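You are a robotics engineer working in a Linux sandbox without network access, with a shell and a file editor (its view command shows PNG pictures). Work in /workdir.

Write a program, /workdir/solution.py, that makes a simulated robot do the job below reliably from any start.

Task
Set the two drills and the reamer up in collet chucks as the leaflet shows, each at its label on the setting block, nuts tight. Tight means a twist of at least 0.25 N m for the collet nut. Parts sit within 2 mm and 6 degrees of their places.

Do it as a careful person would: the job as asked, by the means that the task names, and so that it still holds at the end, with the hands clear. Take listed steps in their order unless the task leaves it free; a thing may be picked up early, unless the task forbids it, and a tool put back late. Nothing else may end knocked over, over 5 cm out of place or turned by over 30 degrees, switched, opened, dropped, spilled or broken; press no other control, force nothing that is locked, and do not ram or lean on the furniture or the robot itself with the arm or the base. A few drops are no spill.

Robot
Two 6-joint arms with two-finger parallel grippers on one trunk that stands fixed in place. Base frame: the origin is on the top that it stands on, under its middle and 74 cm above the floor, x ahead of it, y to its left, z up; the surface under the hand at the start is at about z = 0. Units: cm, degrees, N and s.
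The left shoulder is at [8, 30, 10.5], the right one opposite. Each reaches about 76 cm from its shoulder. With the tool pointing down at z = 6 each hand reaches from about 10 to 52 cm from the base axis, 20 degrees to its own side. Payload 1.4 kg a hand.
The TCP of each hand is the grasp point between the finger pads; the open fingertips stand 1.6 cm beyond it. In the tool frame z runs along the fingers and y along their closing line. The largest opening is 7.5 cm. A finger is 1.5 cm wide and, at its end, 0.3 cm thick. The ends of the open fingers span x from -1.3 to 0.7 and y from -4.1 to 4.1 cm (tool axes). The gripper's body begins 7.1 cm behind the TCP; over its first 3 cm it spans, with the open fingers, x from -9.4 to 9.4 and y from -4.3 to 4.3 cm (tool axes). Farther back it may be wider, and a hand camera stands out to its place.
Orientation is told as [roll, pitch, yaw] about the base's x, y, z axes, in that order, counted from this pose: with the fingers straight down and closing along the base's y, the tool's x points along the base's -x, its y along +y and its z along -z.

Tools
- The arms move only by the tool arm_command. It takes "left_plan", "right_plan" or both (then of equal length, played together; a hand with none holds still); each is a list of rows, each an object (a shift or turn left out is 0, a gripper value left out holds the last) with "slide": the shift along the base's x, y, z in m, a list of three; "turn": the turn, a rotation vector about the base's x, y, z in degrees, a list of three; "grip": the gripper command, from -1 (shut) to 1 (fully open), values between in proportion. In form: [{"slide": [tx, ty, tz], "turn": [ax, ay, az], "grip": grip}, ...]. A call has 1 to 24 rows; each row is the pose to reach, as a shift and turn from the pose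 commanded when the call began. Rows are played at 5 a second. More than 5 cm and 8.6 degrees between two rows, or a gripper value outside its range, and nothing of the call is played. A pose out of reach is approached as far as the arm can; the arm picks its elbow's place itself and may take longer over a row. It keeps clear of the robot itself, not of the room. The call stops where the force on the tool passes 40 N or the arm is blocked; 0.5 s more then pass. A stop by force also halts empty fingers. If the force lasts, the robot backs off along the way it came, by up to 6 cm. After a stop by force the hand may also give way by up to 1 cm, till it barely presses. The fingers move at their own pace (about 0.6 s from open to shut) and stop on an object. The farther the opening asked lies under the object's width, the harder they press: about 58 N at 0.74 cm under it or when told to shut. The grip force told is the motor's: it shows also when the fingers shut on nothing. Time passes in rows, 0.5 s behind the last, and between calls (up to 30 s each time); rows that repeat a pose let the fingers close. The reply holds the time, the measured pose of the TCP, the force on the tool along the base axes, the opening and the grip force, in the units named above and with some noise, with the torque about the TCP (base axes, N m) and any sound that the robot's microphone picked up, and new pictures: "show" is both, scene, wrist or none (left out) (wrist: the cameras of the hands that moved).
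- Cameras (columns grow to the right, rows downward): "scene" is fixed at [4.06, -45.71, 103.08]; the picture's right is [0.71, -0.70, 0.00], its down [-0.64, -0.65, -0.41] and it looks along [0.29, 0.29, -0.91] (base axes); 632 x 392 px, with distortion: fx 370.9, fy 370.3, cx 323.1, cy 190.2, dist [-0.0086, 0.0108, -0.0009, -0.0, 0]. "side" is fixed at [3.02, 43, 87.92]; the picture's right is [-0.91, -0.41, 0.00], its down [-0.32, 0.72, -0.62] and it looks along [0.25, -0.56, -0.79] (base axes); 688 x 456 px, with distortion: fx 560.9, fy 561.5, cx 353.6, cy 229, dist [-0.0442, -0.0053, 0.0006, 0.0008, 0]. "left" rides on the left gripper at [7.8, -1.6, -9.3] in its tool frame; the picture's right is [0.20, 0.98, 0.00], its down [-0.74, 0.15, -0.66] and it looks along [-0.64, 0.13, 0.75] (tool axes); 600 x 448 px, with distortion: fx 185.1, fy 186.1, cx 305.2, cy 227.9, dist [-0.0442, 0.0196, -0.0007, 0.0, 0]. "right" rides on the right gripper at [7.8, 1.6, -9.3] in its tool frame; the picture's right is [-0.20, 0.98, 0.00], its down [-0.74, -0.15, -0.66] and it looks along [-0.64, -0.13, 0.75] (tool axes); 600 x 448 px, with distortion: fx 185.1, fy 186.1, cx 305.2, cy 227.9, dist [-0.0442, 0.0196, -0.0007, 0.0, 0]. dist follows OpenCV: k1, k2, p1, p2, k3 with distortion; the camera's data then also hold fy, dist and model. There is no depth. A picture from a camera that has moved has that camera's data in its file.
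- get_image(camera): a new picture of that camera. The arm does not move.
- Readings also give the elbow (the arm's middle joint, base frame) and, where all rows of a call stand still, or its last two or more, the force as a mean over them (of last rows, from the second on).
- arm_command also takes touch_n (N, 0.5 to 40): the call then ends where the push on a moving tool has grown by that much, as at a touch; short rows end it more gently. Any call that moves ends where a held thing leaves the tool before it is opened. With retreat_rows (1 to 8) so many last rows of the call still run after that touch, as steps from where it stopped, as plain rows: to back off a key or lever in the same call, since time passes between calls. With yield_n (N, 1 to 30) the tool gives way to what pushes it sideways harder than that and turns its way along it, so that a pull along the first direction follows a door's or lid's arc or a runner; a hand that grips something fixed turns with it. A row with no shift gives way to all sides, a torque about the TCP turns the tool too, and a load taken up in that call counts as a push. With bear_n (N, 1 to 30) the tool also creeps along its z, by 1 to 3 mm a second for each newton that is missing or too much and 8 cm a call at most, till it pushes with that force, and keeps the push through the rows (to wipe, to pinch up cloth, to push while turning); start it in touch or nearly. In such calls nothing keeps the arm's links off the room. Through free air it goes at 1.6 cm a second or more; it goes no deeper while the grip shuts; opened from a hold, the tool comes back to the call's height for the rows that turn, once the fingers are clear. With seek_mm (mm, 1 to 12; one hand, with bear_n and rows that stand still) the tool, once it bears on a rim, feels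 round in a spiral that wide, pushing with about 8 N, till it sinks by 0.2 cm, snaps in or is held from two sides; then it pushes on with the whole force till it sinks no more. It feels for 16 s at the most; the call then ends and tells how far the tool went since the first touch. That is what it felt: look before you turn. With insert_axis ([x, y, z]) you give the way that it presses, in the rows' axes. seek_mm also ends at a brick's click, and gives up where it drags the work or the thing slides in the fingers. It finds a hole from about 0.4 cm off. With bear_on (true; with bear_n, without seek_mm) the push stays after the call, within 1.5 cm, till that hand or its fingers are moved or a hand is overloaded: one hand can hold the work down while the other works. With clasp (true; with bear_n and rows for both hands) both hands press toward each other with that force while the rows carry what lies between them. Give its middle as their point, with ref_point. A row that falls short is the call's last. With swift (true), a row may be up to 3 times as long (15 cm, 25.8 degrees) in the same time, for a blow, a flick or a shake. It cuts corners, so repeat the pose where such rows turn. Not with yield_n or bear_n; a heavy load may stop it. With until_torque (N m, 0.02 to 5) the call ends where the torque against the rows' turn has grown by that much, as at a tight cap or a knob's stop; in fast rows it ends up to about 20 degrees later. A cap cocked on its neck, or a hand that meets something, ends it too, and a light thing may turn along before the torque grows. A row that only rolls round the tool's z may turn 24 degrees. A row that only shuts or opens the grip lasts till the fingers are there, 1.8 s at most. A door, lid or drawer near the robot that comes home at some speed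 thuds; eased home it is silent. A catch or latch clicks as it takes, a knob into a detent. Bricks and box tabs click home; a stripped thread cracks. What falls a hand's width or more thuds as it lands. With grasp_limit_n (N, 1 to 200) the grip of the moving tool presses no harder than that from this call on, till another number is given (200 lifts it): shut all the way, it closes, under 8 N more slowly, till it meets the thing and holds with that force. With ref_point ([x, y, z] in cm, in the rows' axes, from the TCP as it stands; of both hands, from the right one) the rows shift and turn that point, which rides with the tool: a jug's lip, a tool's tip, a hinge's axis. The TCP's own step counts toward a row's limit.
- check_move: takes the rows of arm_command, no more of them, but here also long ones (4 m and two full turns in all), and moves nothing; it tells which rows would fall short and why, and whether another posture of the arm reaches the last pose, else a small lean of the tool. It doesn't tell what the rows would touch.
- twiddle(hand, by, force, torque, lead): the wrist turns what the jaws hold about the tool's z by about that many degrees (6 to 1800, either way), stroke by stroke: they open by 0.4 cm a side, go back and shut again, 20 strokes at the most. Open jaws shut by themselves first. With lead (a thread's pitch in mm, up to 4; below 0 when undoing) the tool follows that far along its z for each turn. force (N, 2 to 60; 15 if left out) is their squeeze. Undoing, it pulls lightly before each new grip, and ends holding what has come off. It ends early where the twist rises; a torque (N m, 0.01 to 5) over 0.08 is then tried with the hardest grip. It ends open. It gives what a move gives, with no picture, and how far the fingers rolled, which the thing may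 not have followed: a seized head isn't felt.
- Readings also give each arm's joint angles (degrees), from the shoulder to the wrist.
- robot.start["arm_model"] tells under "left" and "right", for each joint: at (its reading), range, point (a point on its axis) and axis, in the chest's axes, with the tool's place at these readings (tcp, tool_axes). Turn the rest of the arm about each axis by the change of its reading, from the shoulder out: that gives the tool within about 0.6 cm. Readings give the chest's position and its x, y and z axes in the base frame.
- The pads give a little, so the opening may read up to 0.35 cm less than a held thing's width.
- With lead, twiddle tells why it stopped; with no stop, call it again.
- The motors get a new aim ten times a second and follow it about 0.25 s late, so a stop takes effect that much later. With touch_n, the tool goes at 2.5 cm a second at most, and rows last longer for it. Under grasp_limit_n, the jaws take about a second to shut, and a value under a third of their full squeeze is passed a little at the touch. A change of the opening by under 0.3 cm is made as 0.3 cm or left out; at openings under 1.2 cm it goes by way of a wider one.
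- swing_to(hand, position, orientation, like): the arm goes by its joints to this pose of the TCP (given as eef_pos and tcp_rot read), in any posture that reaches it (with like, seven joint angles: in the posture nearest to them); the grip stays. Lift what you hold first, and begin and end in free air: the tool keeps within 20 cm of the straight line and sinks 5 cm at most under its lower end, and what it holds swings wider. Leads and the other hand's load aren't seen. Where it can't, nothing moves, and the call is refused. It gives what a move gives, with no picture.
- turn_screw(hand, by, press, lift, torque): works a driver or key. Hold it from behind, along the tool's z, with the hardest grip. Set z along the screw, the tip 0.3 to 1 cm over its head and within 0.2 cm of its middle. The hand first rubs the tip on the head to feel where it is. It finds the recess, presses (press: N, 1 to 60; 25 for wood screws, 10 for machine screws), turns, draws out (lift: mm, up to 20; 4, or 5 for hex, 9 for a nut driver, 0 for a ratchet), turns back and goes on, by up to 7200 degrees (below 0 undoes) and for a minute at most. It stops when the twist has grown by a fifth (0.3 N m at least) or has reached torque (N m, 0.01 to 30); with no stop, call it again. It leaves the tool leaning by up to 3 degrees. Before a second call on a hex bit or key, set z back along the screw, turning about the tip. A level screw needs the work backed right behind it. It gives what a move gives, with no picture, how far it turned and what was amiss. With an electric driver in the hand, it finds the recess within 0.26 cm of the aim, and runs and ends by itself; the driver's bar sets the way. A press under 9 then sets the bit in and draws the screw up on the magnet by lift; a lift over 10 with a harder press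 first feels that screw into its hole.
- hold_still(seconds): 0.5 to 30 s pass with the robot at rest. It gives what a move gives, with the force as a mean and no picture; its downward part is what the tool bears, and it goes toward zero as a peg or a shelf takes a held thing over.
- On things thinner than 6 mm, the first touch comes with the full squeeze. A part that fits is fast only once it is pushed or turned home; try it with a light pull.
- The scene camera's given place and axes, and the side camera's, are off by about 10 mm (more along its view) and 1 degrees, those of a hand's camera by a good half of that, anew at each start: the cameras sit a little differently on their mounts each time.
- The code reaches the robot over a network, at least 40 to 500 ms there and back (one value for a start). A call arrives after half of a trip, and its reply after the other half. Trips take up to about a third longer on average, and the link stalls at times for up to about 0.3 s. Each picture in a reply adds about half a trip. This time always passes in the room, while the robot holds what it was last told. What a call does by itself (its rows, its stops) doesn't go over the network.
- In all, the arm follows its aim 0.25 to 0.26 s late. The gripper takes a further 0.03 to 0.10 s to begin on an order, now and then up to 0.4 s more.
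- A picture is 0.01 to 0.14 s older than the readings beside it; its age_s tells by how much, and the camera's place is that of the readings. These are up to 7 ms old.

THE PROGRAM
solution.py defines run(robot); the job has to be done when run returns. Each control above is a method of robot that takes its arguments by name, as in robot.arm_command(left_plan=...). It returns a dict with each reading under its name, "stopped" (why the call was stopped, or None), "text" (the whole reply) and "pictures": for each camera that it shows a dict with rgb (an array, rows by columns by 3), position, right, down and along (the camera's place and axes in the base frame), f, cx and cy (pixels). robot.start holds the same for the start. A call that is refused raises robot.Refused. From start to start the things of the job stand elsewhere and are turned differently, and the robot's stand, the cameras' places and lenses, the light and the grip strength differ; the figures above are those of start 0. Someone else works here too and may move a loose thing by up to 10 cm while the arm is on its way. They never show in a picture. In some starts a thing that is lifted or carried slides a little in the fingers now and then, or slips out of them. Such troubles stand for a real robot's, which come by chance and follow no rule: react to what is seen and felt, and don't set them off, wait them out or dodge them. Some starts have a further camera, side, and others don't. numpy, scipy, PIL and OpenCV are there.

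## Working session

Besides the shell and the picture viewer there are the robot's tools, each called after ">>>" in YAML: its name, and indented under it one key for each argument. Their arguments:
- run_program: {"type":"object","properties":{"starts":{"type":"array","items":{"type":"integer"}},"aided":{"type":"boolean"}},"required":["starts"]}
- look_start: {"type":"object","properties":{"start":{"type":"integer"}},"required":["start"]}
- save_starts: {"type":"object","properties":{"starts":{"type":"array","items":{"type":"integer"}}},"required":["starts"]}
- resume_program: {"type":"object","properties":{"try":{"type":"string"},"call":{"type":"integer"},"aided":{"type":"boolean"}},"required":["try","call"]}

Start 0 reads:
time: 0.0
left_eef_pos: [39.87, 29.78, 13.17]
left_tcp_rot: [-0.2, -0.2, 0.1]
left_contact_force: [0.3, -0.1, 0.5]
left_wrist_torque: [0.0, -0.04, 0.02]
left_width: 7.49
left_grip_force: 0.1
left_joint angles: [0.2, 24.9, 0.0, 72.6, 82.3, 89.8, 0.3]
left_elbow: [19.11, 29.89, 34.52]
right_eef_pos: [22.24, -50.67, 13.06]
right_tcp_rot: [-0.2, 0.1, -0.2]
right_contact_force: [0.7, 0.0, -0.3]
right_wrist_torque: [0.0, 0.01, -0.02]
right_width: 7.49
right_grip_force: 0.1
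right_joint angles: [-44.9, 4.2, 0.0, 98.9, 76.8, 90.2, -44.7]
right_elbow: [8.79, -32.8, 36.79]
chest position: [-0.0, 0.0, 10.47]
chest axes: [[1.0, 0.0, 0.0], [0.0, 1.0, 0.0], [0.0, 0.0, 1.0]]
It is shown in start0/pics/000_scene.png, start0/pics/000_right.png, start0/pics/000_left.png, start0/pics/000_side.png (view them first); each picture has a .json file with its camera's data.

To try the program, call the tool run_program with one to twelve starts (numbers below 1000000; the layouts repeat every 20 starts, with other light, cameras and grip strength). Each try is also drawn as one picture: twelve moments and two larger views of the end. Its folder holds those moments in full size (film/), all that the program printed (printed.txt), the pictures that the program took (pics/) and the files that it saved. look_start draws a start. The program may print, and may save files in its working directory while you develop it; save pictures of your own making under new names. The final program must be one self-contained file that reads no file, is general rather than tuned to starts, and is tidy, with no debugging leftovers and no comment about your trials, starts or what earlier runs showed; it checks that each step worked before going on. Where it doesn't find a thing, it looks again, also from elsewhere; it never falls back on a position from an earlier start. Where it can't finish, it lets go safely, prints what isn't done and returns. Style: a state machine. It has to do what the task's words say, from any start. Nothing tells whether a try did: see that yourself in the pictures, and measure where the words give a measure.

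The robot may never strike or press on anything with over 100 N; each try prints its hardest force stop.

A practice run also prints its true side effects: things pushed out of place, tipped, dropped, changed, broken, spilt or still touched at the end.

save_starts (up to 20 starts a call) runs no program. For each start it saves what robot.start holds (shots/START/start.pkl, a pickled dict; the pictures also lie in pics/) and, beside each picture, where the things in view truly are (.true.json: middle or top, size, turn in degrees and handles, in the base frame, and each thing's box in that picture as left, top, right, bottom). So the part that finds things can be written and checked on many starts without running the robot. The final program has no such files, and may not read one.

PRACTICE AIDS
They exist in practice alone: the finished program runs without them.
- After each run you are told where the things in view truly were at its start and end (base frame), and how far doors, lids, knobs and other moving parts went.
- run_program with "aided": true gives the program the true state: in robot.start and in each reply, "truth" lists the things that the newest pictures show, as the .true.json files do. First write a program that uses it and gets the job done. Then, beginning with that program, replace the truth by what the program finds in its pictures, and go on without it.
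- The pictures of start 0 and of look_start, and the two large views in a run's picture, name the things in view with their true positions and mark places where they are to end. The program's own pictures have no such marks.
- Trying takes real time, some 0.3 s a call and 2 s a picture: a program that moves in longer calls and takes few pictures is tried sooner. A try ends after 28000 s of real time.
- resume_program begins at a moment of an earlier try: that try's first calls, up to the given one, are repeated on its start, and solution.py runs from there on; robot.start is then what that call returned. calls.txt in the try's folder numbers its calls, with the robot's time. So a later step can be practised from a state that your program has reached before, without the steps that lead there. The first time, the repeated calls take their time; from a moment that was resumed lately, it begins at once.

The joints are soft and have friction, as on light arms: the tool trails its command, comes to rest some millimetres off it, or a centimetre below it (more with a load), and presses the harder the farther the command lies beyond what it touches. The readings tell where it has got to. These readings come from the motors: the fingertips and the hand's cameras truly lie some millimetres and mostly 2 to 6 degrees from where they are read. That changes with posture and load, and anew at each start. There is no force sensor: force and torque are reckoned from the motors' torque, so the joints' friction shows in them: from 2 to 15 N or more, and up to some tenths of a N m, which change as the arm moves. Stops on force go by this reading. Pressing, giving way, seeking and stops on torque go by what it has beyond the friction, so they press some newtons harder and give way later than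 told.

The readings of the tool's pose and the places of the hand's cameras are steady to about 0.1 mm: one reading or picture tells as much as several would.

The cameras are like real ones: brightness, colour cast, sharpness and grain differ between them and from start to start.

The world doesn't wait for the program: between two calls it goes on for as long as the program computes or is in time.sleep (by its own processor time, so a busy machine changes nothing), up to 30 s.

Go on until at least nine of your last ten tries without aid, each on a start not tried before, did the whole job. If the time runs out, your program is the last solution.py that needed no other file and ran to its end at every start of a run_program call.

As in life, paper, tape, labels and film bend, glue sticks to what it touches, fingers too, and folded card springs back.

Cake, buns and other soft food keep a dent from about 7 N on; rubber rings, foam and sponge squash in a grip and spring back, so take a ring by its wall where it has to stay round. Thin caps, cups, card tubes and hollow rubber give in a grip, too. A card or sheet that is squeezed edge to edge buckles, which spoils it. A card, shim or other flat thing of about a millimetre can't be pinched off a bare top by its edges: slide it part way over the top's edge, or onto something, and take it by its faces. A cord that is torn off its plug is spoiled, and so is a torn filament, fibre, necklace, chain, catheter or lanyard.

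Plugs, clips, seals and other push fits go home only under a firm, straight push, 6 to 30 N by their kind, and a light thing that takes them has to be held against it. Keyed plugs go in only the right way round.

```bash
cd /workdir; ls -laR . | head -50; cat start0/pics/*.json; nproc; free -g; python3 -V
```

```text
.:
total 16
drwxr-xr-x  4 agent agent 4096 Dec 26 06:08 .
drwxr-xr-x 22 root  root  4096 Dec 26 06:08 ..
drwxr-xr-x  2 agent agent 4096 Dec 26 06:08 pics
drwxr-xr-x  3 agent agent 4096 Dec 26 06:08 start0

./pics:
total 8
drwxr-xr-x 2 agent agent 4096 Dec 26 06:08 .
drwxr-xr-x 4 agent agent 4096 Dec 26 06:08 ..

./start0:
total 12
drwxr-xr-x 3 agent agent 4096 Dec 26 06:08 .
drwxr-xr-x 4 agent agent 4096 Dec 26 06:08 ..
drwxr-xr-x 2 agent agent 4096 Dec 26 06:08 pics

./start0/pics:
total 1480
drwxr-xr-x 2 agent agent   4096 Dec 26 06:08 .
drwxr-xr-x 3 agent agent   4096 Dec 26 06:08 ..
-rw-r--r-- 1 agent agent    271 Jan  1  1970 000_left.json
-rw-r--r-- 1 agent agent 336398 Jan  1  1970 000_left.png
-rw-r--r-- 1 agent agent    273 Jan  1  1970 000_right.json
-rw-r--r-- 1 agent agent 371563 Jan  1  1970 000_right.png
-rw-r--r-- 1 agent agent    271 Jan  1  1970 000_scene.json
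-rw-r--r-- 1 agent agent 374033 Jan  1  1970 000_scene.png
-rw-r--r-- 1 agent agent    271 Jan  1  1970 000_side.json
-rw-r--r-- 1 agent agent 398902 Jan  1  1970 000_side.png
{"position": [32.01, 28.16, 22.51], "right": [-0.2039, 0.979, -0.0028], "down": [0.7365, 0.1553, 0.6584], "along": [0.6449, 0.1322, -0.7527], "f": 185.1, "cx": 305.2, "cy": 227.9, "fy": 186.1, "dist": [-0.0442, 0.0196, -0.0007, 0.0, 0], "model": "radial", "age_s": 0.039}{"position": [14.54, -49.04, 22.43], "right": [0.2076, 0.9782, -0.0029], "down": [0.739, -0.1549, 0.6556], "along": [0.6408, -0.1383, -0.7551], "f": 185.1, "cx": 305.2, "cy": 227.9, "fy": 186.1, "dist": [-0.0442, 0.0196, -0.0007, 0.0, 0], "model": "radial", "age_s": 0.024}{"position": [4.06, -45.71, 103.08], "right": [0.71, -0.7042, 0.0], "down": [-0.6429, -0.6482, -0.4081], "along": [0.2874, 0.2897, -0.9129], "f": 370.9, "cx": 323.1, "cy": 190.2, "fy": 370.3, "dist": [-0.0086, 0.0108, -0.0009, -0.0, 0], "model": "radial", "age_s": 0.097}{"position": [3.02, 43.0, 87.92], "right": [-0.9132, -0.4075, 0.0], "down": [-0.3212, 0.72, -0.6152], "along": [0.2507, -0.5618, -0.7884], "f": 560.9, "cx": 353.6, "cy": 229.0, "fy": 561.5, "dist": [-0.0442, -0.0053, 0.0006, 0.0008, 0], "model": "radial", "age_s": 0.056}2
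               total        used        free      shared  buff/cache   available
Mem:               3           0           3           0           0           3
Swap:              0           0           0
Python 3.13.15
```

View /workdir/start0/pics/000_scene.png

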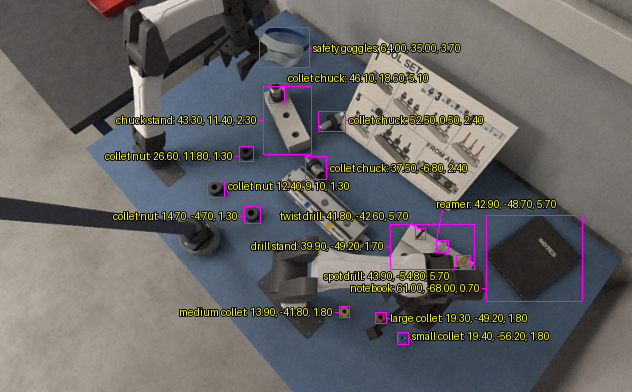

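View /workdir/start0/pics/000_right.png

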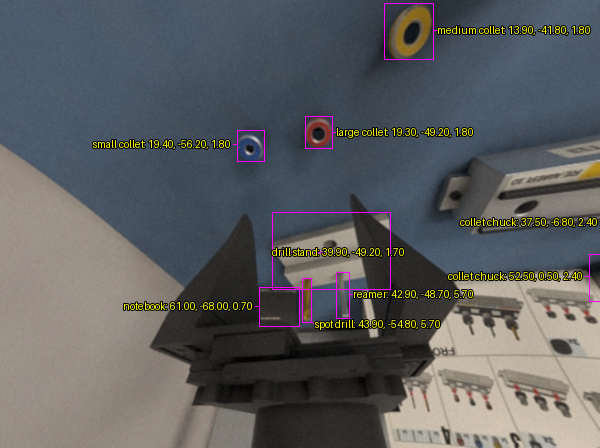

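View /workdir/start0/pics/000_left.png

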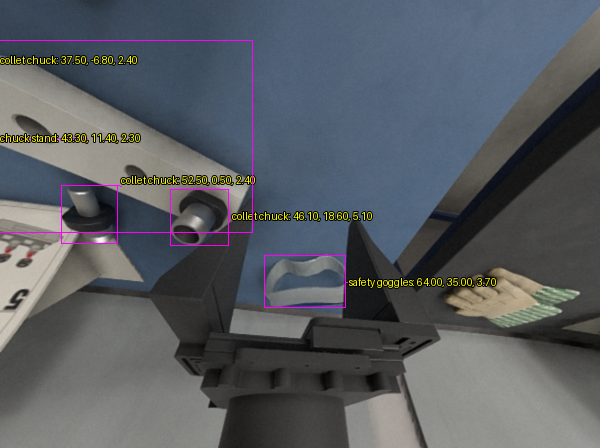

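View /workdir/start0/pics/000_side.png

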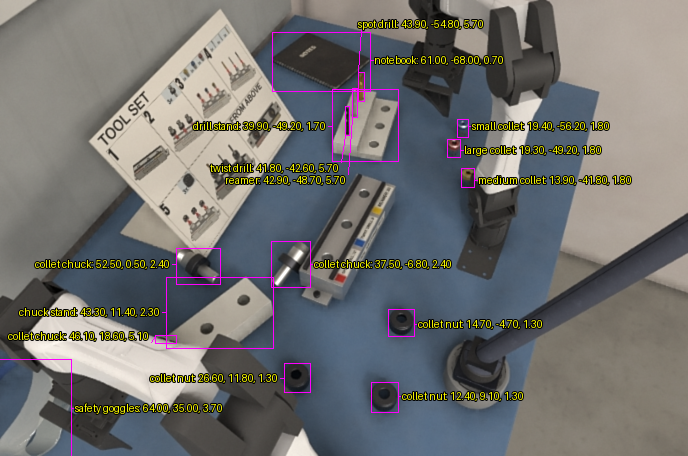

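>>> save_starts:
  starts: [0,1,2,3,4,5,6,7,8,9,10,11,12,13,14,15,16,17,18,19]

```text
shots/0: start.pkl, pics/000_scene.true.json, pics/000_right.true.json, pics/000_left.true.json, pics/000_side.true.json
shots/1: start.pkl, pics/000_scene.true.json, pics/000_right.true.json, pics/000_left.true.json, pics/000_side.true.json
shots/2: start.pkl, pics/000_scene.true.json, pics/000_right.true.json, pics/000_left.true.json, pics/000_side.true.json
shots/3: start.pkl, pics/000_scene.true.json, pics/000_right.true.json, pics/000_left.true.json, pics/000_side.true.json
shots/4: start.pkl, pics/000_scene.true.json, pics/000_right.true.json, pics/000_left.true.json, pics/000_side.true.json
shots/5: start.pkl, pics/000_scene.true.json, pics/000_right.true.json, pics/000_left.true.json, pics/000_side.true.json
shots/6: start.pkl, pics/000_scene.true.json, pics/000_right.true.json, pics/000_left.true.json, pics/000_side.true.json
shots/7: start.pkl, pics/000_scene.true.json, pics/000_right.true.json, pics/000_left.true.json, pics/000_side.true.json
shots/8: start.pkl, pics/000_scene.true.json, pics/000_right.true.json, pics/000_left.true.json, pics/000_side.true.json
shots/9: start.pkl, pics/000_scene.true.json, pics/000_right.true.json, pics/000_left.true.json, pics/000_side.true.json
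shots/10: start.pkl, pics/000_scene.true.json, pics/000_right.true.json, pics/000_left.true.json, pics/000_side.true.json
shots/11: start.pkl, pics/000_scene.true.json, pics/000_right.true.json, pics/000_left.true.json, pics/000_side.true.json
shots/12: start.pkl, pics/000_scene.true.json, pics/000_right.true.json, pics/000_left.true.json, pics/000_side.true.json
shots/13: start.pkl, pics/000_scene.true.json, pics/000_right.true.json, pics/000_left.true.json, pics/000_side.true.json
shots/14: start.pkl, pics/000_scene.true.json, pics/000_right.true.json, pics/000_left.true.json, pics/000_side.true.json
shots/15: start.pkl, pics/000_scene.true.json, pics/000_right.true.json, pics/000_left.true.json, pics/000_side.true.json
shots/16: start.pkl, pics/000_scene.true.json, pics/000_right.true.json, pics/000_left.true.json, pics/000_side.true.json
shots/17: start.pkl, pics/000_scene.true.json, pics/000_right.true.json, pics/000_left.true.json, pics/000_side.true.json
shots/18: start.pkl, pics/000_scene.true.json, pics/000_right.true.json, pics/000_left.true.json, pics/000_side.true.json
shots/19: start.pkl, pics/000_scene.true.json, pics/000_right.true.json, pics/000_left.true.json, pics/000_side.true.json
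```

```bash
cd /workdir; ls shots/0 shots/0/pics shots/1/pics; cat shots/0/pics/000_scene.true.json; echo; python3 -c "
import pickle,pprint
d=pickle.load(open('shots/0/start.pkl','rb'))
for k,v in d.items():
    if k=='pictures':
        for c,p in v.items(): print(c,{kk:(vv.shape if kk=='rgb' else vv) for kk,vv in p.items()})
    else: print(k,':',v)
"; pip list 2>/dev/null
```

```text
shots/0:
pics
start.pkl

shots/0/pics:
000_left.json
000_left.png
000_left.true.json
000_right.json
000_right.png
000_right.true.json
000_scene.json
000_scene.png
000_scene.true.json
000_side.json
000_side.png
000_side.true.json

shots/1/pics:
000_left.json
000_left.png
000_left.true.json
000_right.json
000_right.png
000_right.true.json
000_scene.json
000_scene.png
000_scene.true.json
000_side.json
000_side.png
000_side.true.json
{"time_s": 0.0, "things": [{"name": "collet chuck", "centre": [46.1, 18.6, 5.1], "size": [5.0, 4.2, 9.0], "yaw": -111.0, "tilt": 0, "foot_top_z": [0.6, 9.6], "box": [269, 83, 284, 103]}, {"name": "large collet", "centre": [19.3, -49.2, 1.8], "size": [2.6, 2.6, 3.5], "yaw": 59.0, "tilt": 0, "foot_top_z": [0.0, 3.5], "box": [375, 312, 386, 323]}, {"name": "spot drill", "centre": [43.9, -54.8, 5.7], "size": [1.2, 1.2, 10.5], "yaw": -80.0, "tilt": 0, "foot_top_z": [0.4, 10.9], "box": [456, 255, 470, 265]}, {"name": "collet chuck", "centre": [52.5, 0.5, 2.4], "size": [5.0, 4.2, 9.0], "yaw": 78.0, "tilt": 90, "foot_top_z": [-0.5, 5.4], "box": [318, 111, 345, 131]}, {"name": "small collet", "centre": [19.4, -56.2, 1.8], "size": [2.6, 2.6, 3.5], "yaw": 115.0, "tilt": 0, "foot_top_z": [0.0, 3.5], "box": [397, 332, 408, 344]}, {"name": "twist drill", "centre": [41.8, -42.6, 5.7], "size": [0.8, 0.8, 10.5], "yaw": -80.0, "tilt": 0, "foot_top_z": [0.4, 10.9], "box": [415,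 228, 425, 239]}, {"name": "collet chuck", "centre": [37.5, -6.8, 2.4], "size": [5.0, 4.2, 9.0], "yaw": 38.0, "tilt": 70, "foot_top_z": [-1.9, 6.7], "box": [305, 156, 326, 179]}, {"name": "medium collet", "centre": [13.9, -41.8, 1.8], "size": [2.6, 2.6, 3.5], "yaw": -141.0, "tilt": 0, "foot_top_z": [0.0, 3.5], "box": [339, 306, 349, 317]}, {"name": "reamer", "centre": [42.9, -48.7, 5.7], "size": [1.0, 1.0, 10.5], "yaw": -80.0, "tilt": 0, "foot_top_z": [0.4, 10.9], "box": [436, 240, 448, 252]}, {"name": "collet nut", "centre": [12.4, 9.1, 1.3], "size": [4.1, 4.1, 2.5], "yaw": 178.0, "tilt": 0, "foot_top_z": [0.0, 2.5], "box": [207, 181, 224, 197]}, {"name": "collet nut", "centre": [26.6, 11.8, 1.3], "size": [4.1, 4.1, 2.5], "yaw": -85.0, "tilt": 0, "foot_top_z": [0.0, 2.5], "box": [239, 146, 253, 161]}, {"name": "collet nut", "centre": [14.7, -4.7, 1.3], "size": [4.1, 4.1, 2.5], "yaw": 28.0, "tilt": 0, "foot_top_z": [0.0, 2.5], "box": [244, 206, 260, 223]}, {"name": "chuck stand", "centre": [43.3, 11.4, 2.3], "size": [22.0, 7.0, 4.6], "yaw": -111.0, "tilt": 0, "foot_top_z": [0.0, 4.6], "box": [263, 86, 311, 154]}, {"name": "drill stand", "centre": [39.9, -49.2, 1.7], "size": [19.0, 11.0, 3.4], "yaw": -80.0, "tilt": 0, "foot_top_z": [0.0, 3.4], "box": [390, 224, 474, 269]}, {"name": "safety goggles", "centre": [64.0, 35.0, 3.7], "size": [16.4, 15.9, 7.6], "yaw": -70.0, "tilt": 1, "foot_top_z": [-0.1, 7.6], "box": [259, 27, 309, 67]}, {"name": "notebook", "centre": [61.0, -68.0, 0.7], "size": [15.5, 21.0, 1.3], "yaw": -102.0, "tilt": 0, "foot_top_z": [0.0, 1.3], "box": [486, 215, 582, 301]}]}
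stopped : None
text : time: 0.0
left_eef_pos: [39.87, 29.78, 13.17]
left_tcp_rot: [-0.2, -0.2, 0.1]
left_contact_force: [0.3, -0.1, 0.5]
left_wrist_torque: [0.0, -0.04, 0.02]
left_width: 7.49
left_grip_force: 0.1
left_joint angles: [0.2, 24.9, 0.0, 72.6, 82.3, 89.8, 0.3]
left_elbow: [19.11, 29.89, 34.52]
right_eef_pos: [22.24, -50.67, 13.06]
right_tcp_rot: [-0.2, 0.1, -0.2]
right_contact_force: [0.7, 0.0, -0.3]
right_wrist_torque: [0.0, 0.01, -0.02]
right_width: 7.49
right_grip_force: 0.1
right_joint angles: [-44.9, 4.2, 0.0, 98.9, 76.8, 90.2, -44.7]
right_elbow: [8.79, -32.8, 36.79]
chest position: [-0.0, 0.0, 10.47]
chest axes: [[1.0, 0.0, 0.0], [0.0, 1.0, 0.0], [0.0, 0.0, 1.0]]
time : 0.0
left_eef_pos : [39.87, 29.78, 13.17]
left_tcp_rot : [-0.2, -0.2, 0.1]
left_contact_force : [0.3, -0.1, 0.5]
left_wrist_torque : [0.0, -0.04, 0.02]
left_width : 7.49
left_grip_force : 0.1
left_joint angles : [0.2, 24.9, 0.0, 72.6, 82.3, 89.8, 0.3]
left_elbow : [19.11, 29.89, 34.52]
right_eef_pos : [22.24, -50.67, 13.06]
right_tcp_rot : [-0.2, 0.1, -0.2]
right_contact_force : [0.7, 0.0, -0.3]
right_wrist_torque : [0.0, 0.01, -0.02]
right_width : 7.49
right_grip_force : 0.1
right_joint angles : [-44.9, 4.2, 0.0, 98.9, 76.8, 90.2, -44.7]
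right_elbow : [8.79, -32.8, 36.79]
chest position : [-0.0, 0.0, 10.47]
chest axes : [[1.0, 0.0, 0.0], [0.0, 1.0, 0.0], [0.0, 0.0, 1.0]]
scene {'position': array([  4.06, -45.71, 103.08]), 'right': array([ 0.71  , -0.7042,  0.    ]), 'down': array([-0.6429, -0.6482, -0.4081]), 'along': array([ 0.2874,  0.2897, -0.9129]), 'f': 370.9, 'cx': 323.1, 'cy': 190.2, 'fy': 370.3, 'dist': array([-0.0086,  0.0108, -0.0009, -0.    ,  0.    ]), 'model': 'radial', 'age_s': 0.097, 'rgb': (392, 632, 3)}
right {'position': array([ 14.54, -49.04,  22.43]), 'right': array([ 0.2076,  0.9782, -0.0029]), 'down': array([ 0.739 , -0.1549,  0.6556]), 'along': array([ 0.6408, -0.1383, -0.7551]), 'f': 185.1, 'cx': 305.2, 'cy': 227.9, 'fy': 186.1, 'dist': array([-0.0442,  0.0196, -0.0007,  0.    ,  0.    ]), 'model': 'radial', 'age_s': 0.024, 'rgb': (448, 600, 3)}
left {'position': array([32.01, 28.16, 22.51]), 'right': array([-0.2039,  0.979 , -0.0028]), 'down': array([0.7365, 0.1553, 0.6584]), 'along': array([ 0.6449,  0.1322, -0.7527]), 'f': 185.1, 'cx': 305.2, 'cy': 227.9, 'fy': 186.1, 'dist': array([-0.0442,  0.0196, -0.0007,  0.    ,  0.    ]), 'model': 'radial', 'age_s': 0.039, 'rgb': (448, 600, 3)}
side {'position': array([ 3.02, 43.  , 87.92]), 'right': array([-0.9132, -0.4075,  0.    ]), 'down': array([-0.3212,  0.72  , -0.6152]), 'along': array([ 0.2507, -0.5618, -0.7884]), 'f': 560.9, 'cx': 353.6, 'cy': 229.0, 'fy': 561.5, 'dist': array([-0.0442, -0.0053,  0.0006,  0.0008,  0.    ]), 'model': 'radial', 'age_s': 0.056, 'rgb': (456, 688, 3)}
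arm_model : {'left': {'at': [0.23, 24.88, 0.0, 72.63, 82.3, 89.81, 0.34], 'range': [[-148.0, 173.0], [-88.0, 118.0], [0.0, 0.0], [2.0, 175.0], [-88.0, 88.0], [2.0, 178.0], [-118.0, 118.0]], 'point': [[6.0, 30.0, -4.09], [8.0, 29.99, 0.0], [8.0, 29.99, 0.0], [19.11, 29.94, 23.95], [44.18, 29.84, 26.7], [48.15, 29.83, 19.31], [44.22, 29.83, 15.77]], 'axis': [[0.0, 0.0, -1.0], [0.004, 1.0, 0.0], [0.0, 0.0, 0.0], [0.004, 1.0, 0.0], [0.004, 1.0, 0.0], [1.0, -0.004, 0.0033], [-0.0033, 0.0034, 1.0]], 'slides': [False, False, False, False, False, False, False], 'tcp': [39.86, 29.78, 2.66], 'tool_axes': [[-1.0, -0.002, -0.0033], [-0.0019, 1.0, -0.0034], [0.0033, -0.0034, -1.0]]}, 'right': {'at': [-44.92, 4.24, 0.0, 98.88, 76.77, 90.22, -44.7], 'range': [[-148.0, 173.0], [-88.0, 118.0], [0.0, 0.0], [2.0, 175.0], [-88.0, 88.0], [2.0, 178.0], [-118.0, 118.0]], 'point': [[6.0, -30.0, -4.09], [7.42, -31.41, 0.0], [7.42, -31.41, 0.0], [8.8, -32.79, 26.33], [26.66, -50.6, 26.61], [29.47, -53.4, 19.22], [26.67, -50.62, 15.68]], 'axis': [[0.0, 0.0, 1.0], [0.7061, 0.7082, 0.0], [0.0, 0.0, 0.0], [0.7061, 0.7082, 0.0], [0.7061, 0.7082, 0.0], [-0.7082, 0.7061, -0.0019], [-0.0014, -0.0041, -1.0]], 'slides': [False, False, False, False, False, False, False], 'tcp': [22.25, -50.66, 2.59], 'tool_axes': [[-1.0, 0.0038, 0.0013], [0.0038, 1.0, -0.0041], [-0.0014, -0.0041, -1.0]]}}
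```

```bash
cd /workdir; mkdir -p v; python3 -c "
import cv2
for s,c,box in [(0,'side',(80,0,310,260)),(2,'scene',None)]:
    im=cv2.imread(f'shots/{s}/pics/000_{c}.png')
    if box: im=im[box[1]:box[3],box[0]:box[2]]; k=4
    else: k=2
    cv2.imwrite(f'v/a{s}.png',cv2.resize(im,None,fx=k,fy=k,interpolation=cv2.INTER_CUBIC))
"
```

```text
(no output)
```

View /workdir/v/a0.png

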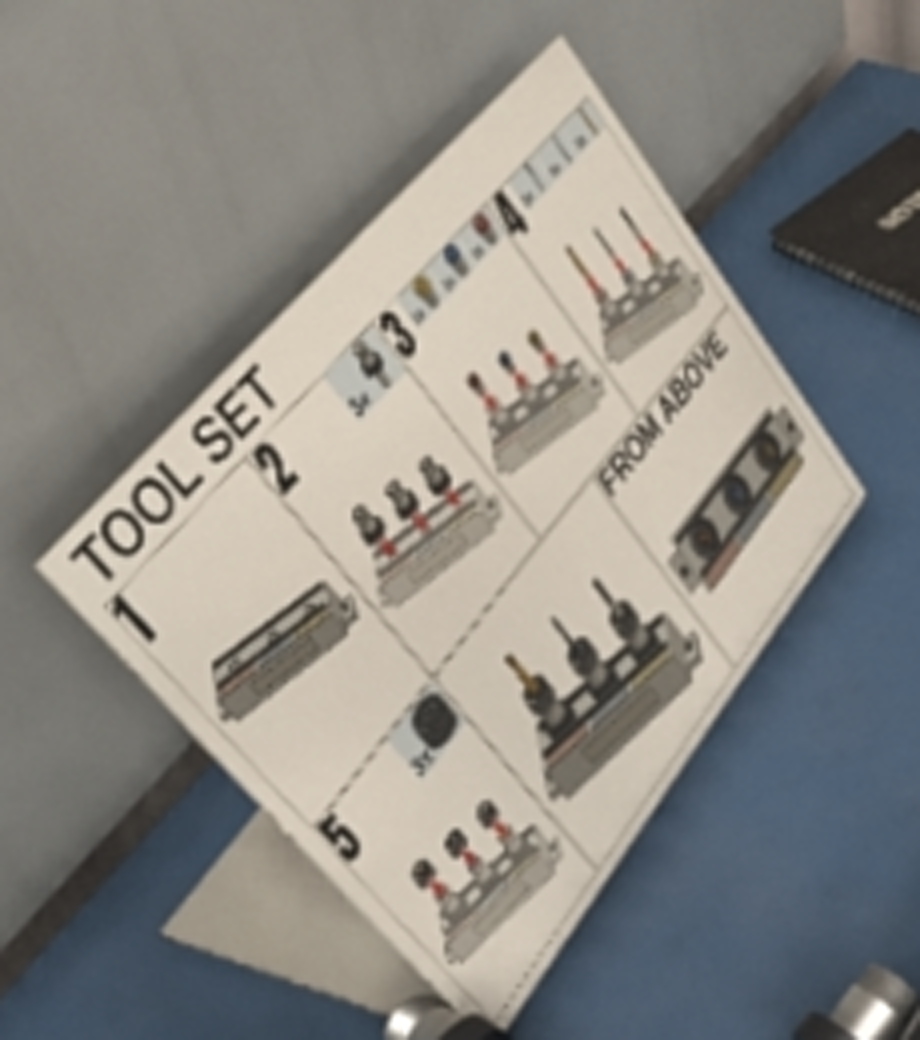

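View /workdir/v/a2.png

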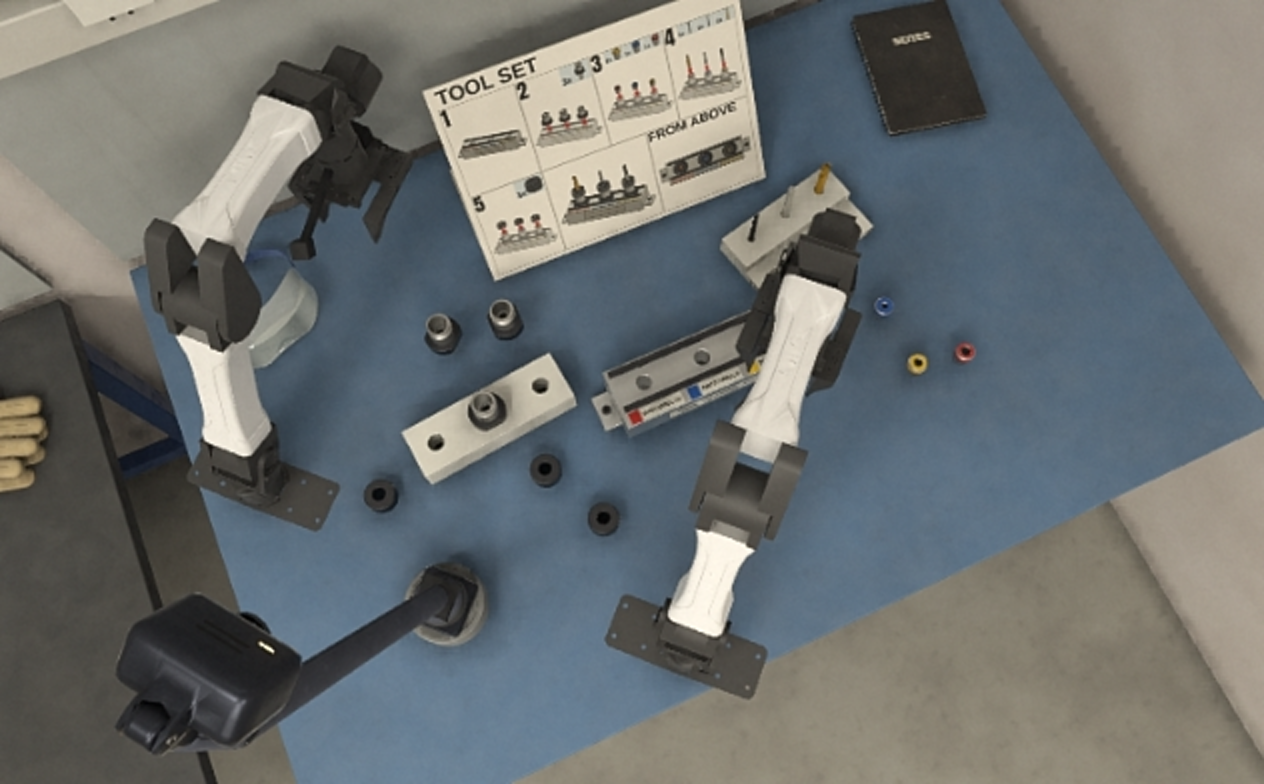

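```bash
cd /workdir; python3 -c "
import cv2,numpy as np
for k in range(0,20,6):
    ims=[cv2.imread(f'shots/{s}/pics/000_scene.png') for s in range(k,min(20,k+6))]
    for i,im in enumerate(ims): cv2.putText(im,str(k+i),(5,25),0,0.9,(0,255,255),2)
    while len(ims)<6: ims.append(ims[0]*0)
    cv2.imwrite(f'v/m{k}.png',np.vstack([np.hstack(ims[i:i+2]) for i in (0,2,4)]))
"
```

```text
(no output)
```

View /workdir/v/m0.png

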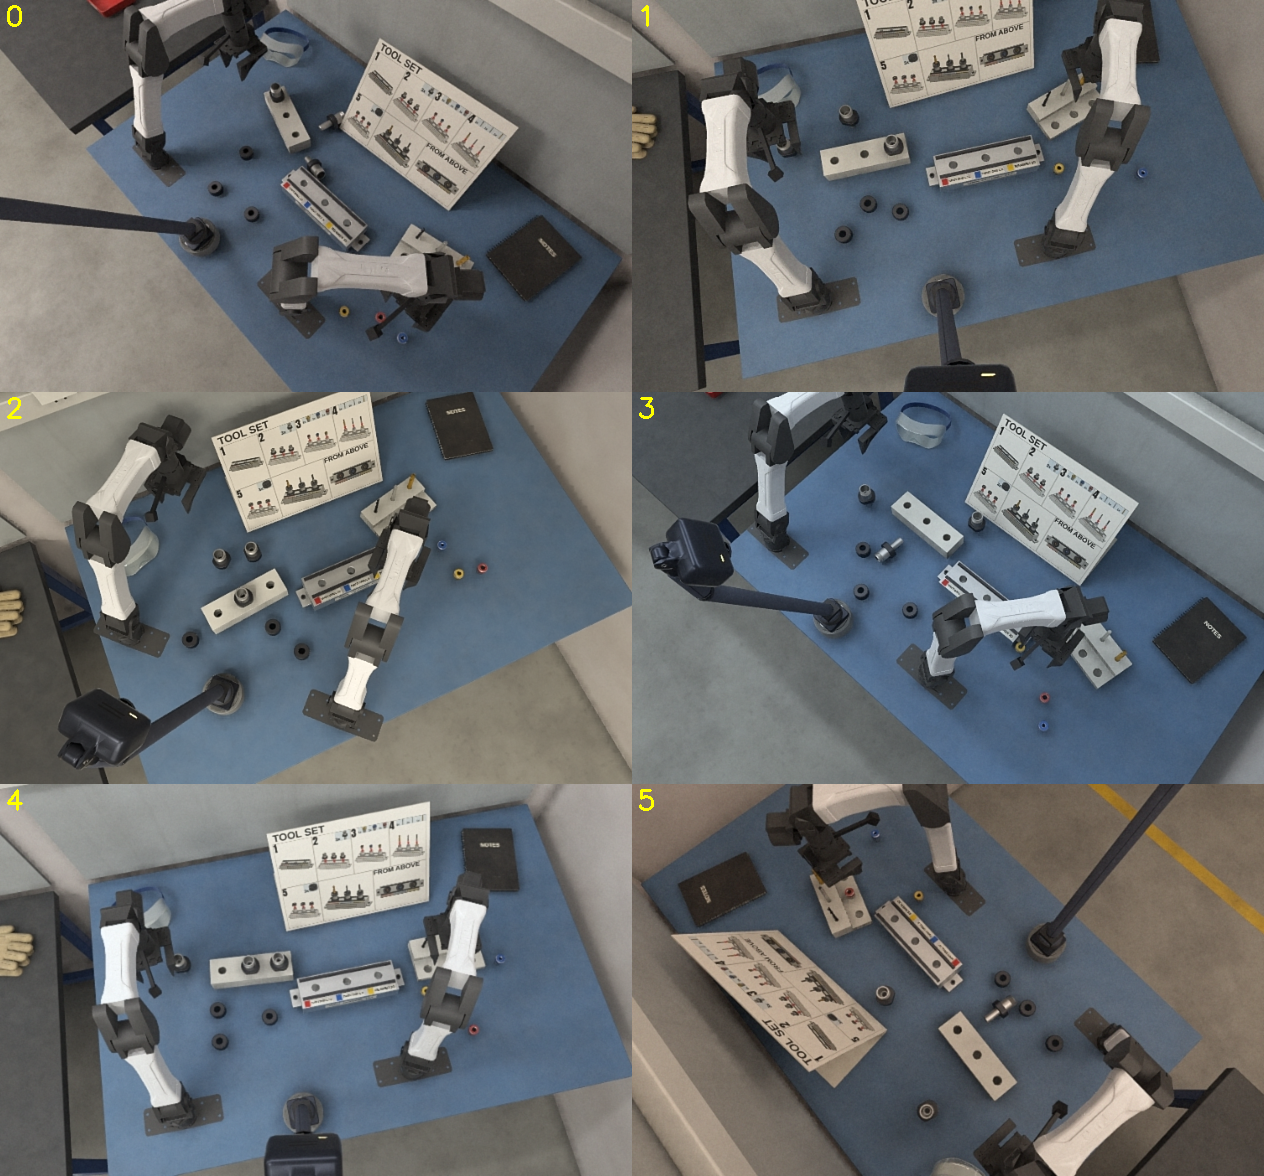

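View /workdir/v/m6.png

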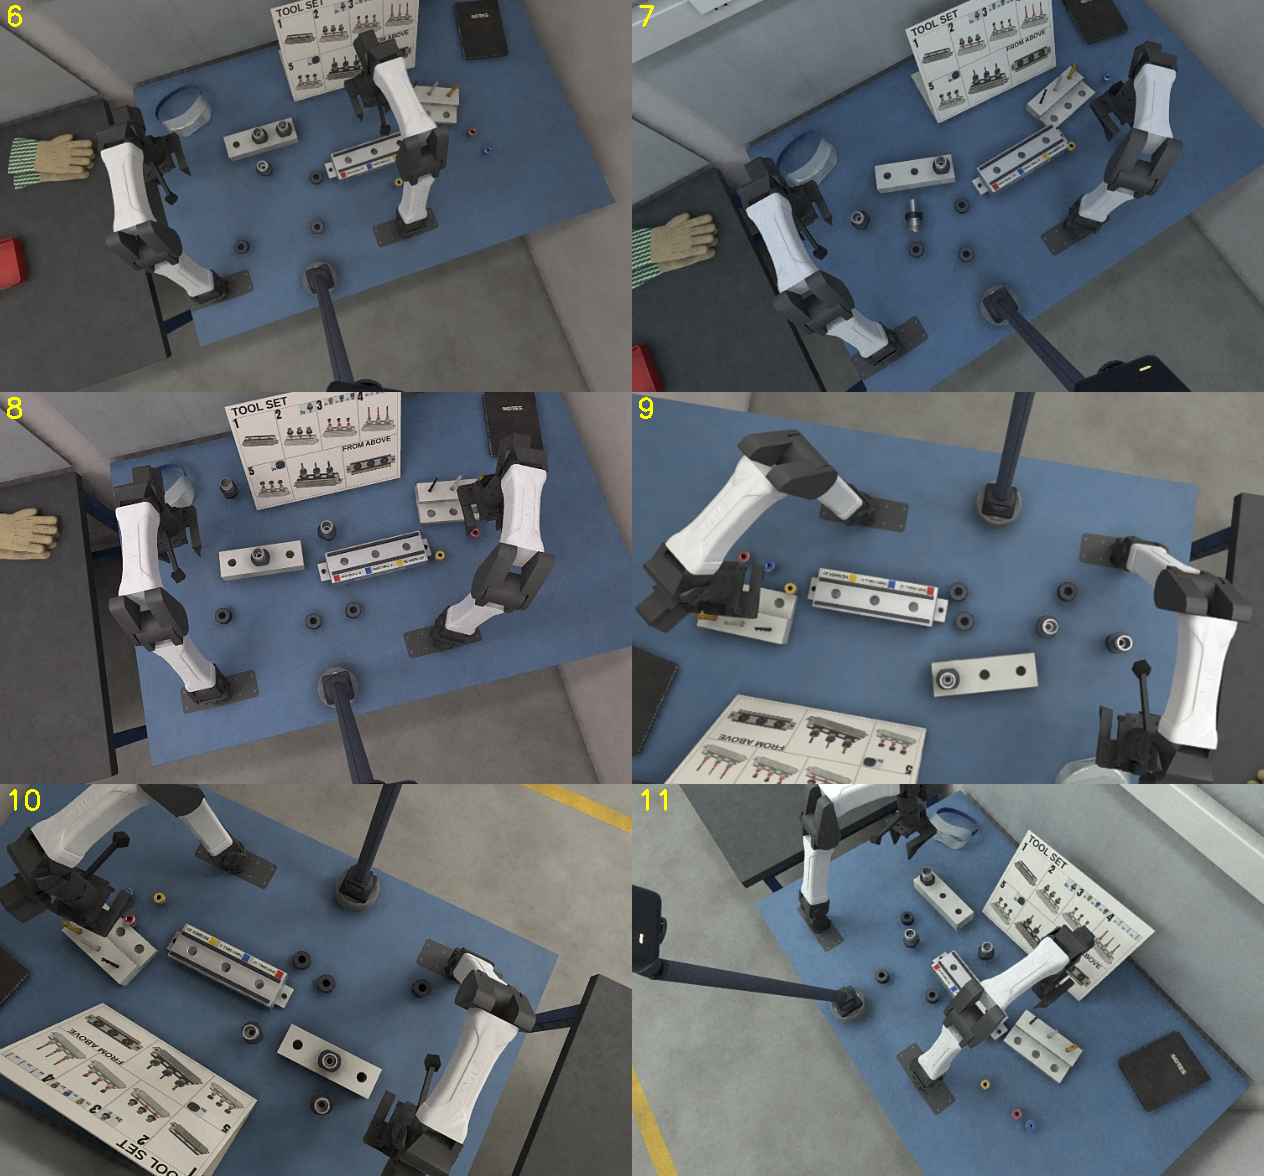

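View /workdir/v/m12.png

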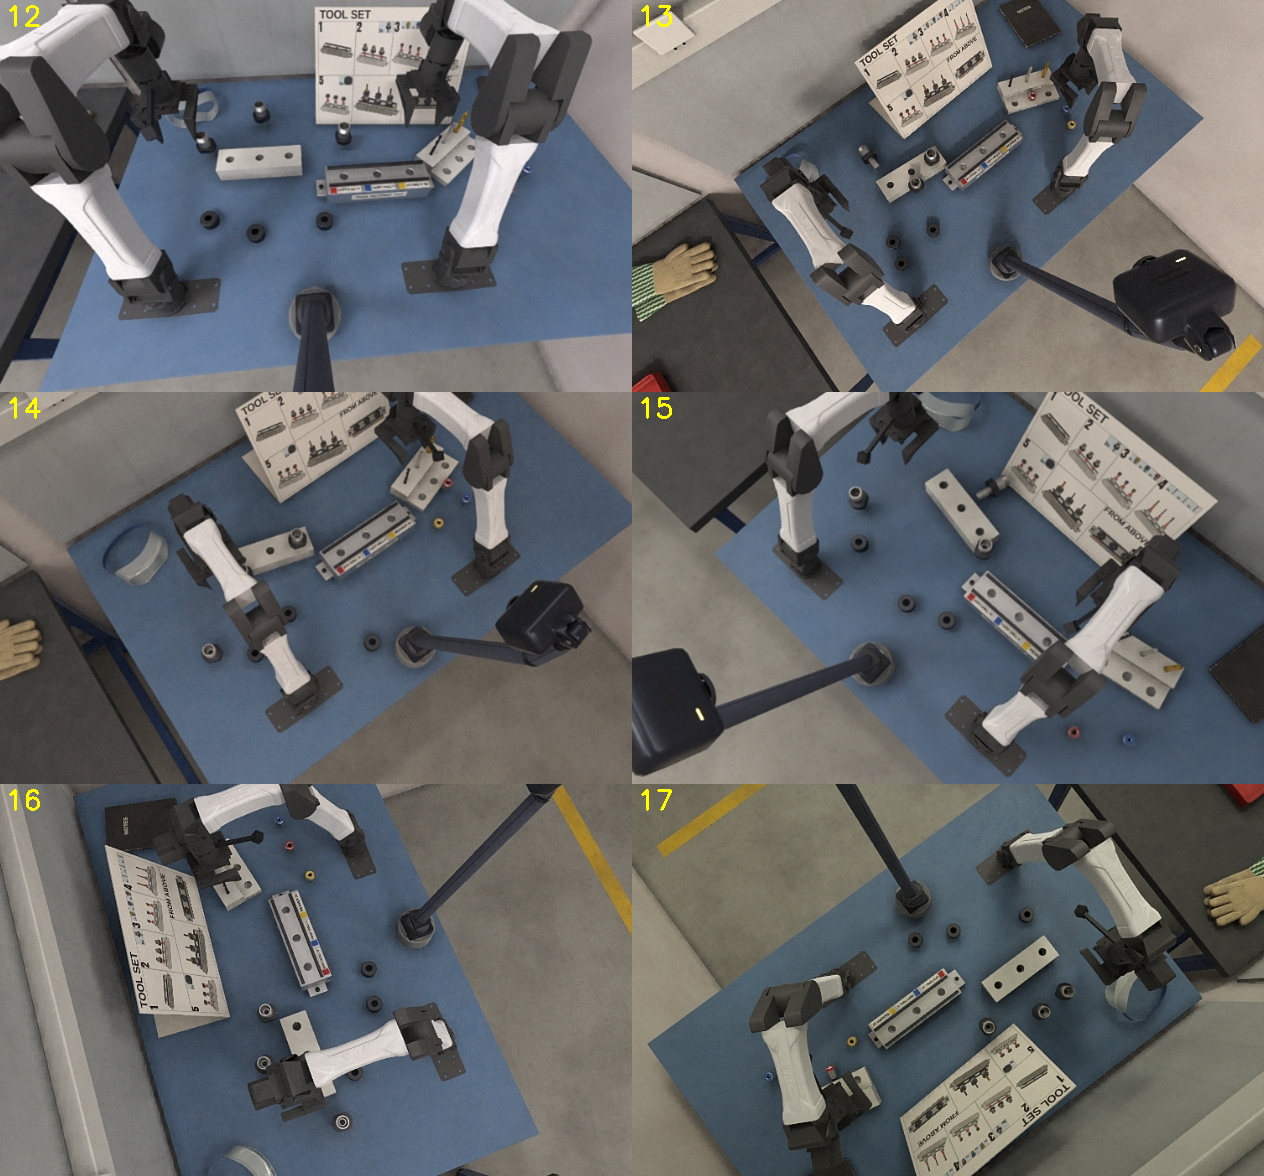

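>>> save_starts:
  starts: [20,21,22,23,25,27,33,34,35,37,38,1000,1013,500002,777777]

```text
shots/20: start.pkl, pics/000_scene.true.json, pics/000_right.true.json, pics/000_left.true.json, pics/000_side.true.json
shots/21: start.pkl, pics/000_scene.true.json, pics/000_right.true.json, pics/000_left.true.json, pics/000_side.true.json
shots/22: start.pkl, pics/000_scene.true.json, pics/000_right.true.json, pics/000_left.true.json, pics/000_side.true.json
shots/23: start.pkl, pics/000_scene.true.json, pics/000_right.true.json, pics/000_left.true.json, pics/000_side.true.json
shots/25: start.pkl, pics/000_scene.true.json, pics/000_right.true.json, pics/000_left.true.json, pics/000_side.true.json
shots/27: start.pkl, pics/000_scene.true.json, pics/000_right.true.json, pics/000_left.true.json, pics/000_side.true.json
shots/33: start.pkl, pics/000_scene.true.json, pics/000_right.true.json, pics/000_left.true.json, pics/000_side.true.json
shots/34: start.pkl, pics/000_scene.true.json, pics/000_right.true.json, pics/000_left.true.json, pics/000_side.true.json
shots/35: start.pkl, pics/000_scene.true.json, pics/000_right.true.json, pics/000_left.true.json, pics/000_side.true.json
shots/37: start.pkl, pics/000_scene.true.json, pics/000_right.true.json, pics/000_left.true.json, pics/000_side.true.json
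shots/38: start.pkl, pics/000_scene.true.json, pics/000_right.true.json, pics/000_left.true.json, pics/000_side.true.json
shots/1000: start.pkl, pics/000_scene.true.json, pics/000_right.true.json, pics/000_left.true.json, pics/000_side.true.json
shots/1013: start.pkl, pics/000_scene.true.json, pics/000_right.true.json, pics/000_left.true.json, pics/000_side.true.json
shots/500002: start.pkl, pics/000_scene.true.json, pics/000_right.true.json, pics/000_left.true.json, pics/000_side.true.json
shots/777777: start.pkl, pics/000_scene.true.json, pics/000_right.true.json, pics/000_left.true.json, pics/000_side.true.json
```

```bash
cd /workdir; python3 -c "
import json,glob,pickle,os,numpy as np
def things(s):
    th={}
    for f in glob.glob(f'shots/{s}/pics/*.true.json'):
        for t in json.load(open(f))['things']:
            th[(t['name'],tuple(t['centre']),t['yaw'],t['tilt'])]=t
    return set(th)
for s in sorted(map(int,os.listdir('shots'))):
    if s<20: continue
    d=pickle.load(open(f'shots/{s}/start.pkl','rb'))
    a,b=things(s),things(s%20)
    print(s,{c:(p['rgb'].shape[:2],round(p['f'],1),p['cx'],p['cy'],p['dist'][:2]) for c,p in d['pictures'].items() if c!='left'}, d['pictures']['scene']['position'], 'diff',sorted(a-b),sorted(b-a))
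"
```

```text
20 {'scene': ((392, 632), 536.3, 323.1, 190.2, array([-0.0086,  0.0108])), 'right': ((448, 600), 185.1, 305.2, 227.9, array([-0.0442,  0.0196])), 'side': ((456, 688), 508.6, 353.6, 229.0, array([-0.0442, -0.0053]))} [-11.01 -41.4  138.11] diff [] []
21 {'scene': ((392, 632), 429.3, 323.1, 190.2, array([-0.0086,  0.0108])), 'right': ((448, 600), 185.1, 305.2, 227.9, array([-0.0442,  0.0196])), 'side': ((456, 688), 483.6, 353.6, 229.0, array([-0.0442, -0.0053]))} [ -2.98  -3.77 108.32] diff [] []
22 {'scene': ((392, 632), 351.1, 323.1, 190.2, array([-0.0086,  0.0108])), 'right': ((448, 600), 185.1, 305.2, 227.9, array([-0.0442,  0.0196])), 'side': ((456, 688), 443.7, 353.6, 229.0, array([-0.0442, -0.0053]))} [ 39.77 -22.03 111.09] diff [] []
23 {'scene': ((392, 632), 536.3, 323.1, 190.2, array([-0.0086,  0.0108])), 'right': ((448, 600), 185.1, 305.2, 227.9, array([-0.0442,  0.0196])), 'side': ((456, 688), 595.1, 353.6, 229.0, array([-0.0442, -0.0053]))} [ -7.92 -42.64 142.95] diff [] []
25 {'scene': ((392, 632), 536.3, 323.1, 190.2, array([-0.0086,  0.0108])), 'right': ((448, 600), 185.1, 305.2, 227.9, array([-0.0442,  0.0196])), 'side': ((456, 688), 595.1, 353.6, 229.0, array([-0.0442, -0.0053]))} [ 31.75  -6.09 145.18] diff [] []
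27 {'scene': ((392, 632), 384.0, 323.1, 190.2, array([-0.0086,  0.0108])), 'right': ((448, 600), 185.1, 305.2, 227.9, array([-0.0442,  0.0196])), 'side': ((456, 688), 389.3, 353.6, 229.0, array([-0.0442, -0.0053]))} [  6.92  11.6  108.86] diff [] []
33 {'scene': ((392, 632), 387.4, 323.1, 190.2, array([-0.0086,  0.0108])), 'right': ((448, 600), 185.1, 305.2, 227.9, array([-0.0442,  0.0196])), 'side': ((456, 688), 577.5, 353.6, 229.0, array([-0.0442, -0.0053]))} [  8.12   2.89 107.18] diff [] []
34 {'scene': ((392, 632), 360.2, 323.1, 190.2, array([-0.0086,  0.0108])), 'right': ((448, 600), 185.1, 305.2, 227.9, array([-0.0442,  0.0196])), 'side': ((456, 688), 595.1, 353.6, 229.0, array([-0.0442, -0.0053]))} [ 11.77  22.72 107.24] diff [] []
35 {'scene': ((392, 632), 318.0, 323.1, 190.2, array([-0.0086,  0.0108])), 'right': ((448, 600), 185.1, 305.2, 227.9, array([-0.0442,  0.0196])), 'side': ((456, 688), 595.1, 353.6, 229.0, array([-0.0442, -0.0053]))} [ 40.06 -41.66 106.46] diff [] []
37 {'scene': ((392, 632), 327.8, 323.1, 190.2, array([-0.0086,  0.0108])), 'right': ((448, 600), 185.1, 305.2, 227.9, array([-0.0442,  0.0196])), 'side': ((456, 688), 480.9, 353.6, 229.0, array([-0.0442, -0.0053]))} [  1.81 -44.23 105.87] diff [] []
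38 {'scene': ((392, 632), 348.7, 323.1, 190.2, array([-0.0086,  0.0108])), 'right': ((448, 600), 185.1, 305.2, 227.9, array([-0.0442,  0.0196])), 'side': ((456, 688), 438.4, 353.6, 229.0, array([-0.0442, -0.0053]))} [  9.05 -25.06 107.19] diff [] []
1000 {'scene': ((392, 632), 536.3, 323.1, 190.2, array([-0.0086,  0.0108])), 'right': ((448, 600), 185.1, 305.2, 227.9, array([-0.0442,  0.0196])), 'side': ((456, 688), 501.7, 353.6, 229.0, array([-0.0442, -0.0053]))} [ -9.95 -40.98 138.5 ] diff [] []
1013 {'scene': ((392, 632), 536.3, 323.1, 190.2, array([-0.0086,  0.0108])), 'right': ((448, 600), 185.1, 305.2, 227.9, array([-0.0442,  0.0196])), 'side': ((456, 688), 595.1, 353.6, 229.0, array([-0.0442, -0.0053]))} [ -5.62 -34.87 138.97] diff [] []
500002 {'scene': ((392, 632), 360.3, 323.1, 190.2, array([-0.0086,  0.0108])), 'right': ((448, 600), 185.1, 305.2, 227.9, array([-0.0442,  0.0196])), 'side': ((456, 688), 417.5, 353.6, 229.0, array([-0.0442, -0.0053]))} [ 56.53 -20.16 109.67] diff [] []
777777 {'scene': ((392, 632), 536.3, 323.1, 190.2, array([-0.0086,  0.0108])), 'right': ((448, 600), 185.1, 305.2, 227.9, array([-0.0442,  0.0196])), 'side': ((456, 688), 595.1, 353.6, 229.0, array([-0.0442, -0.0053]))} [ 55.26 -14.21 143.71] diff [] []
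```

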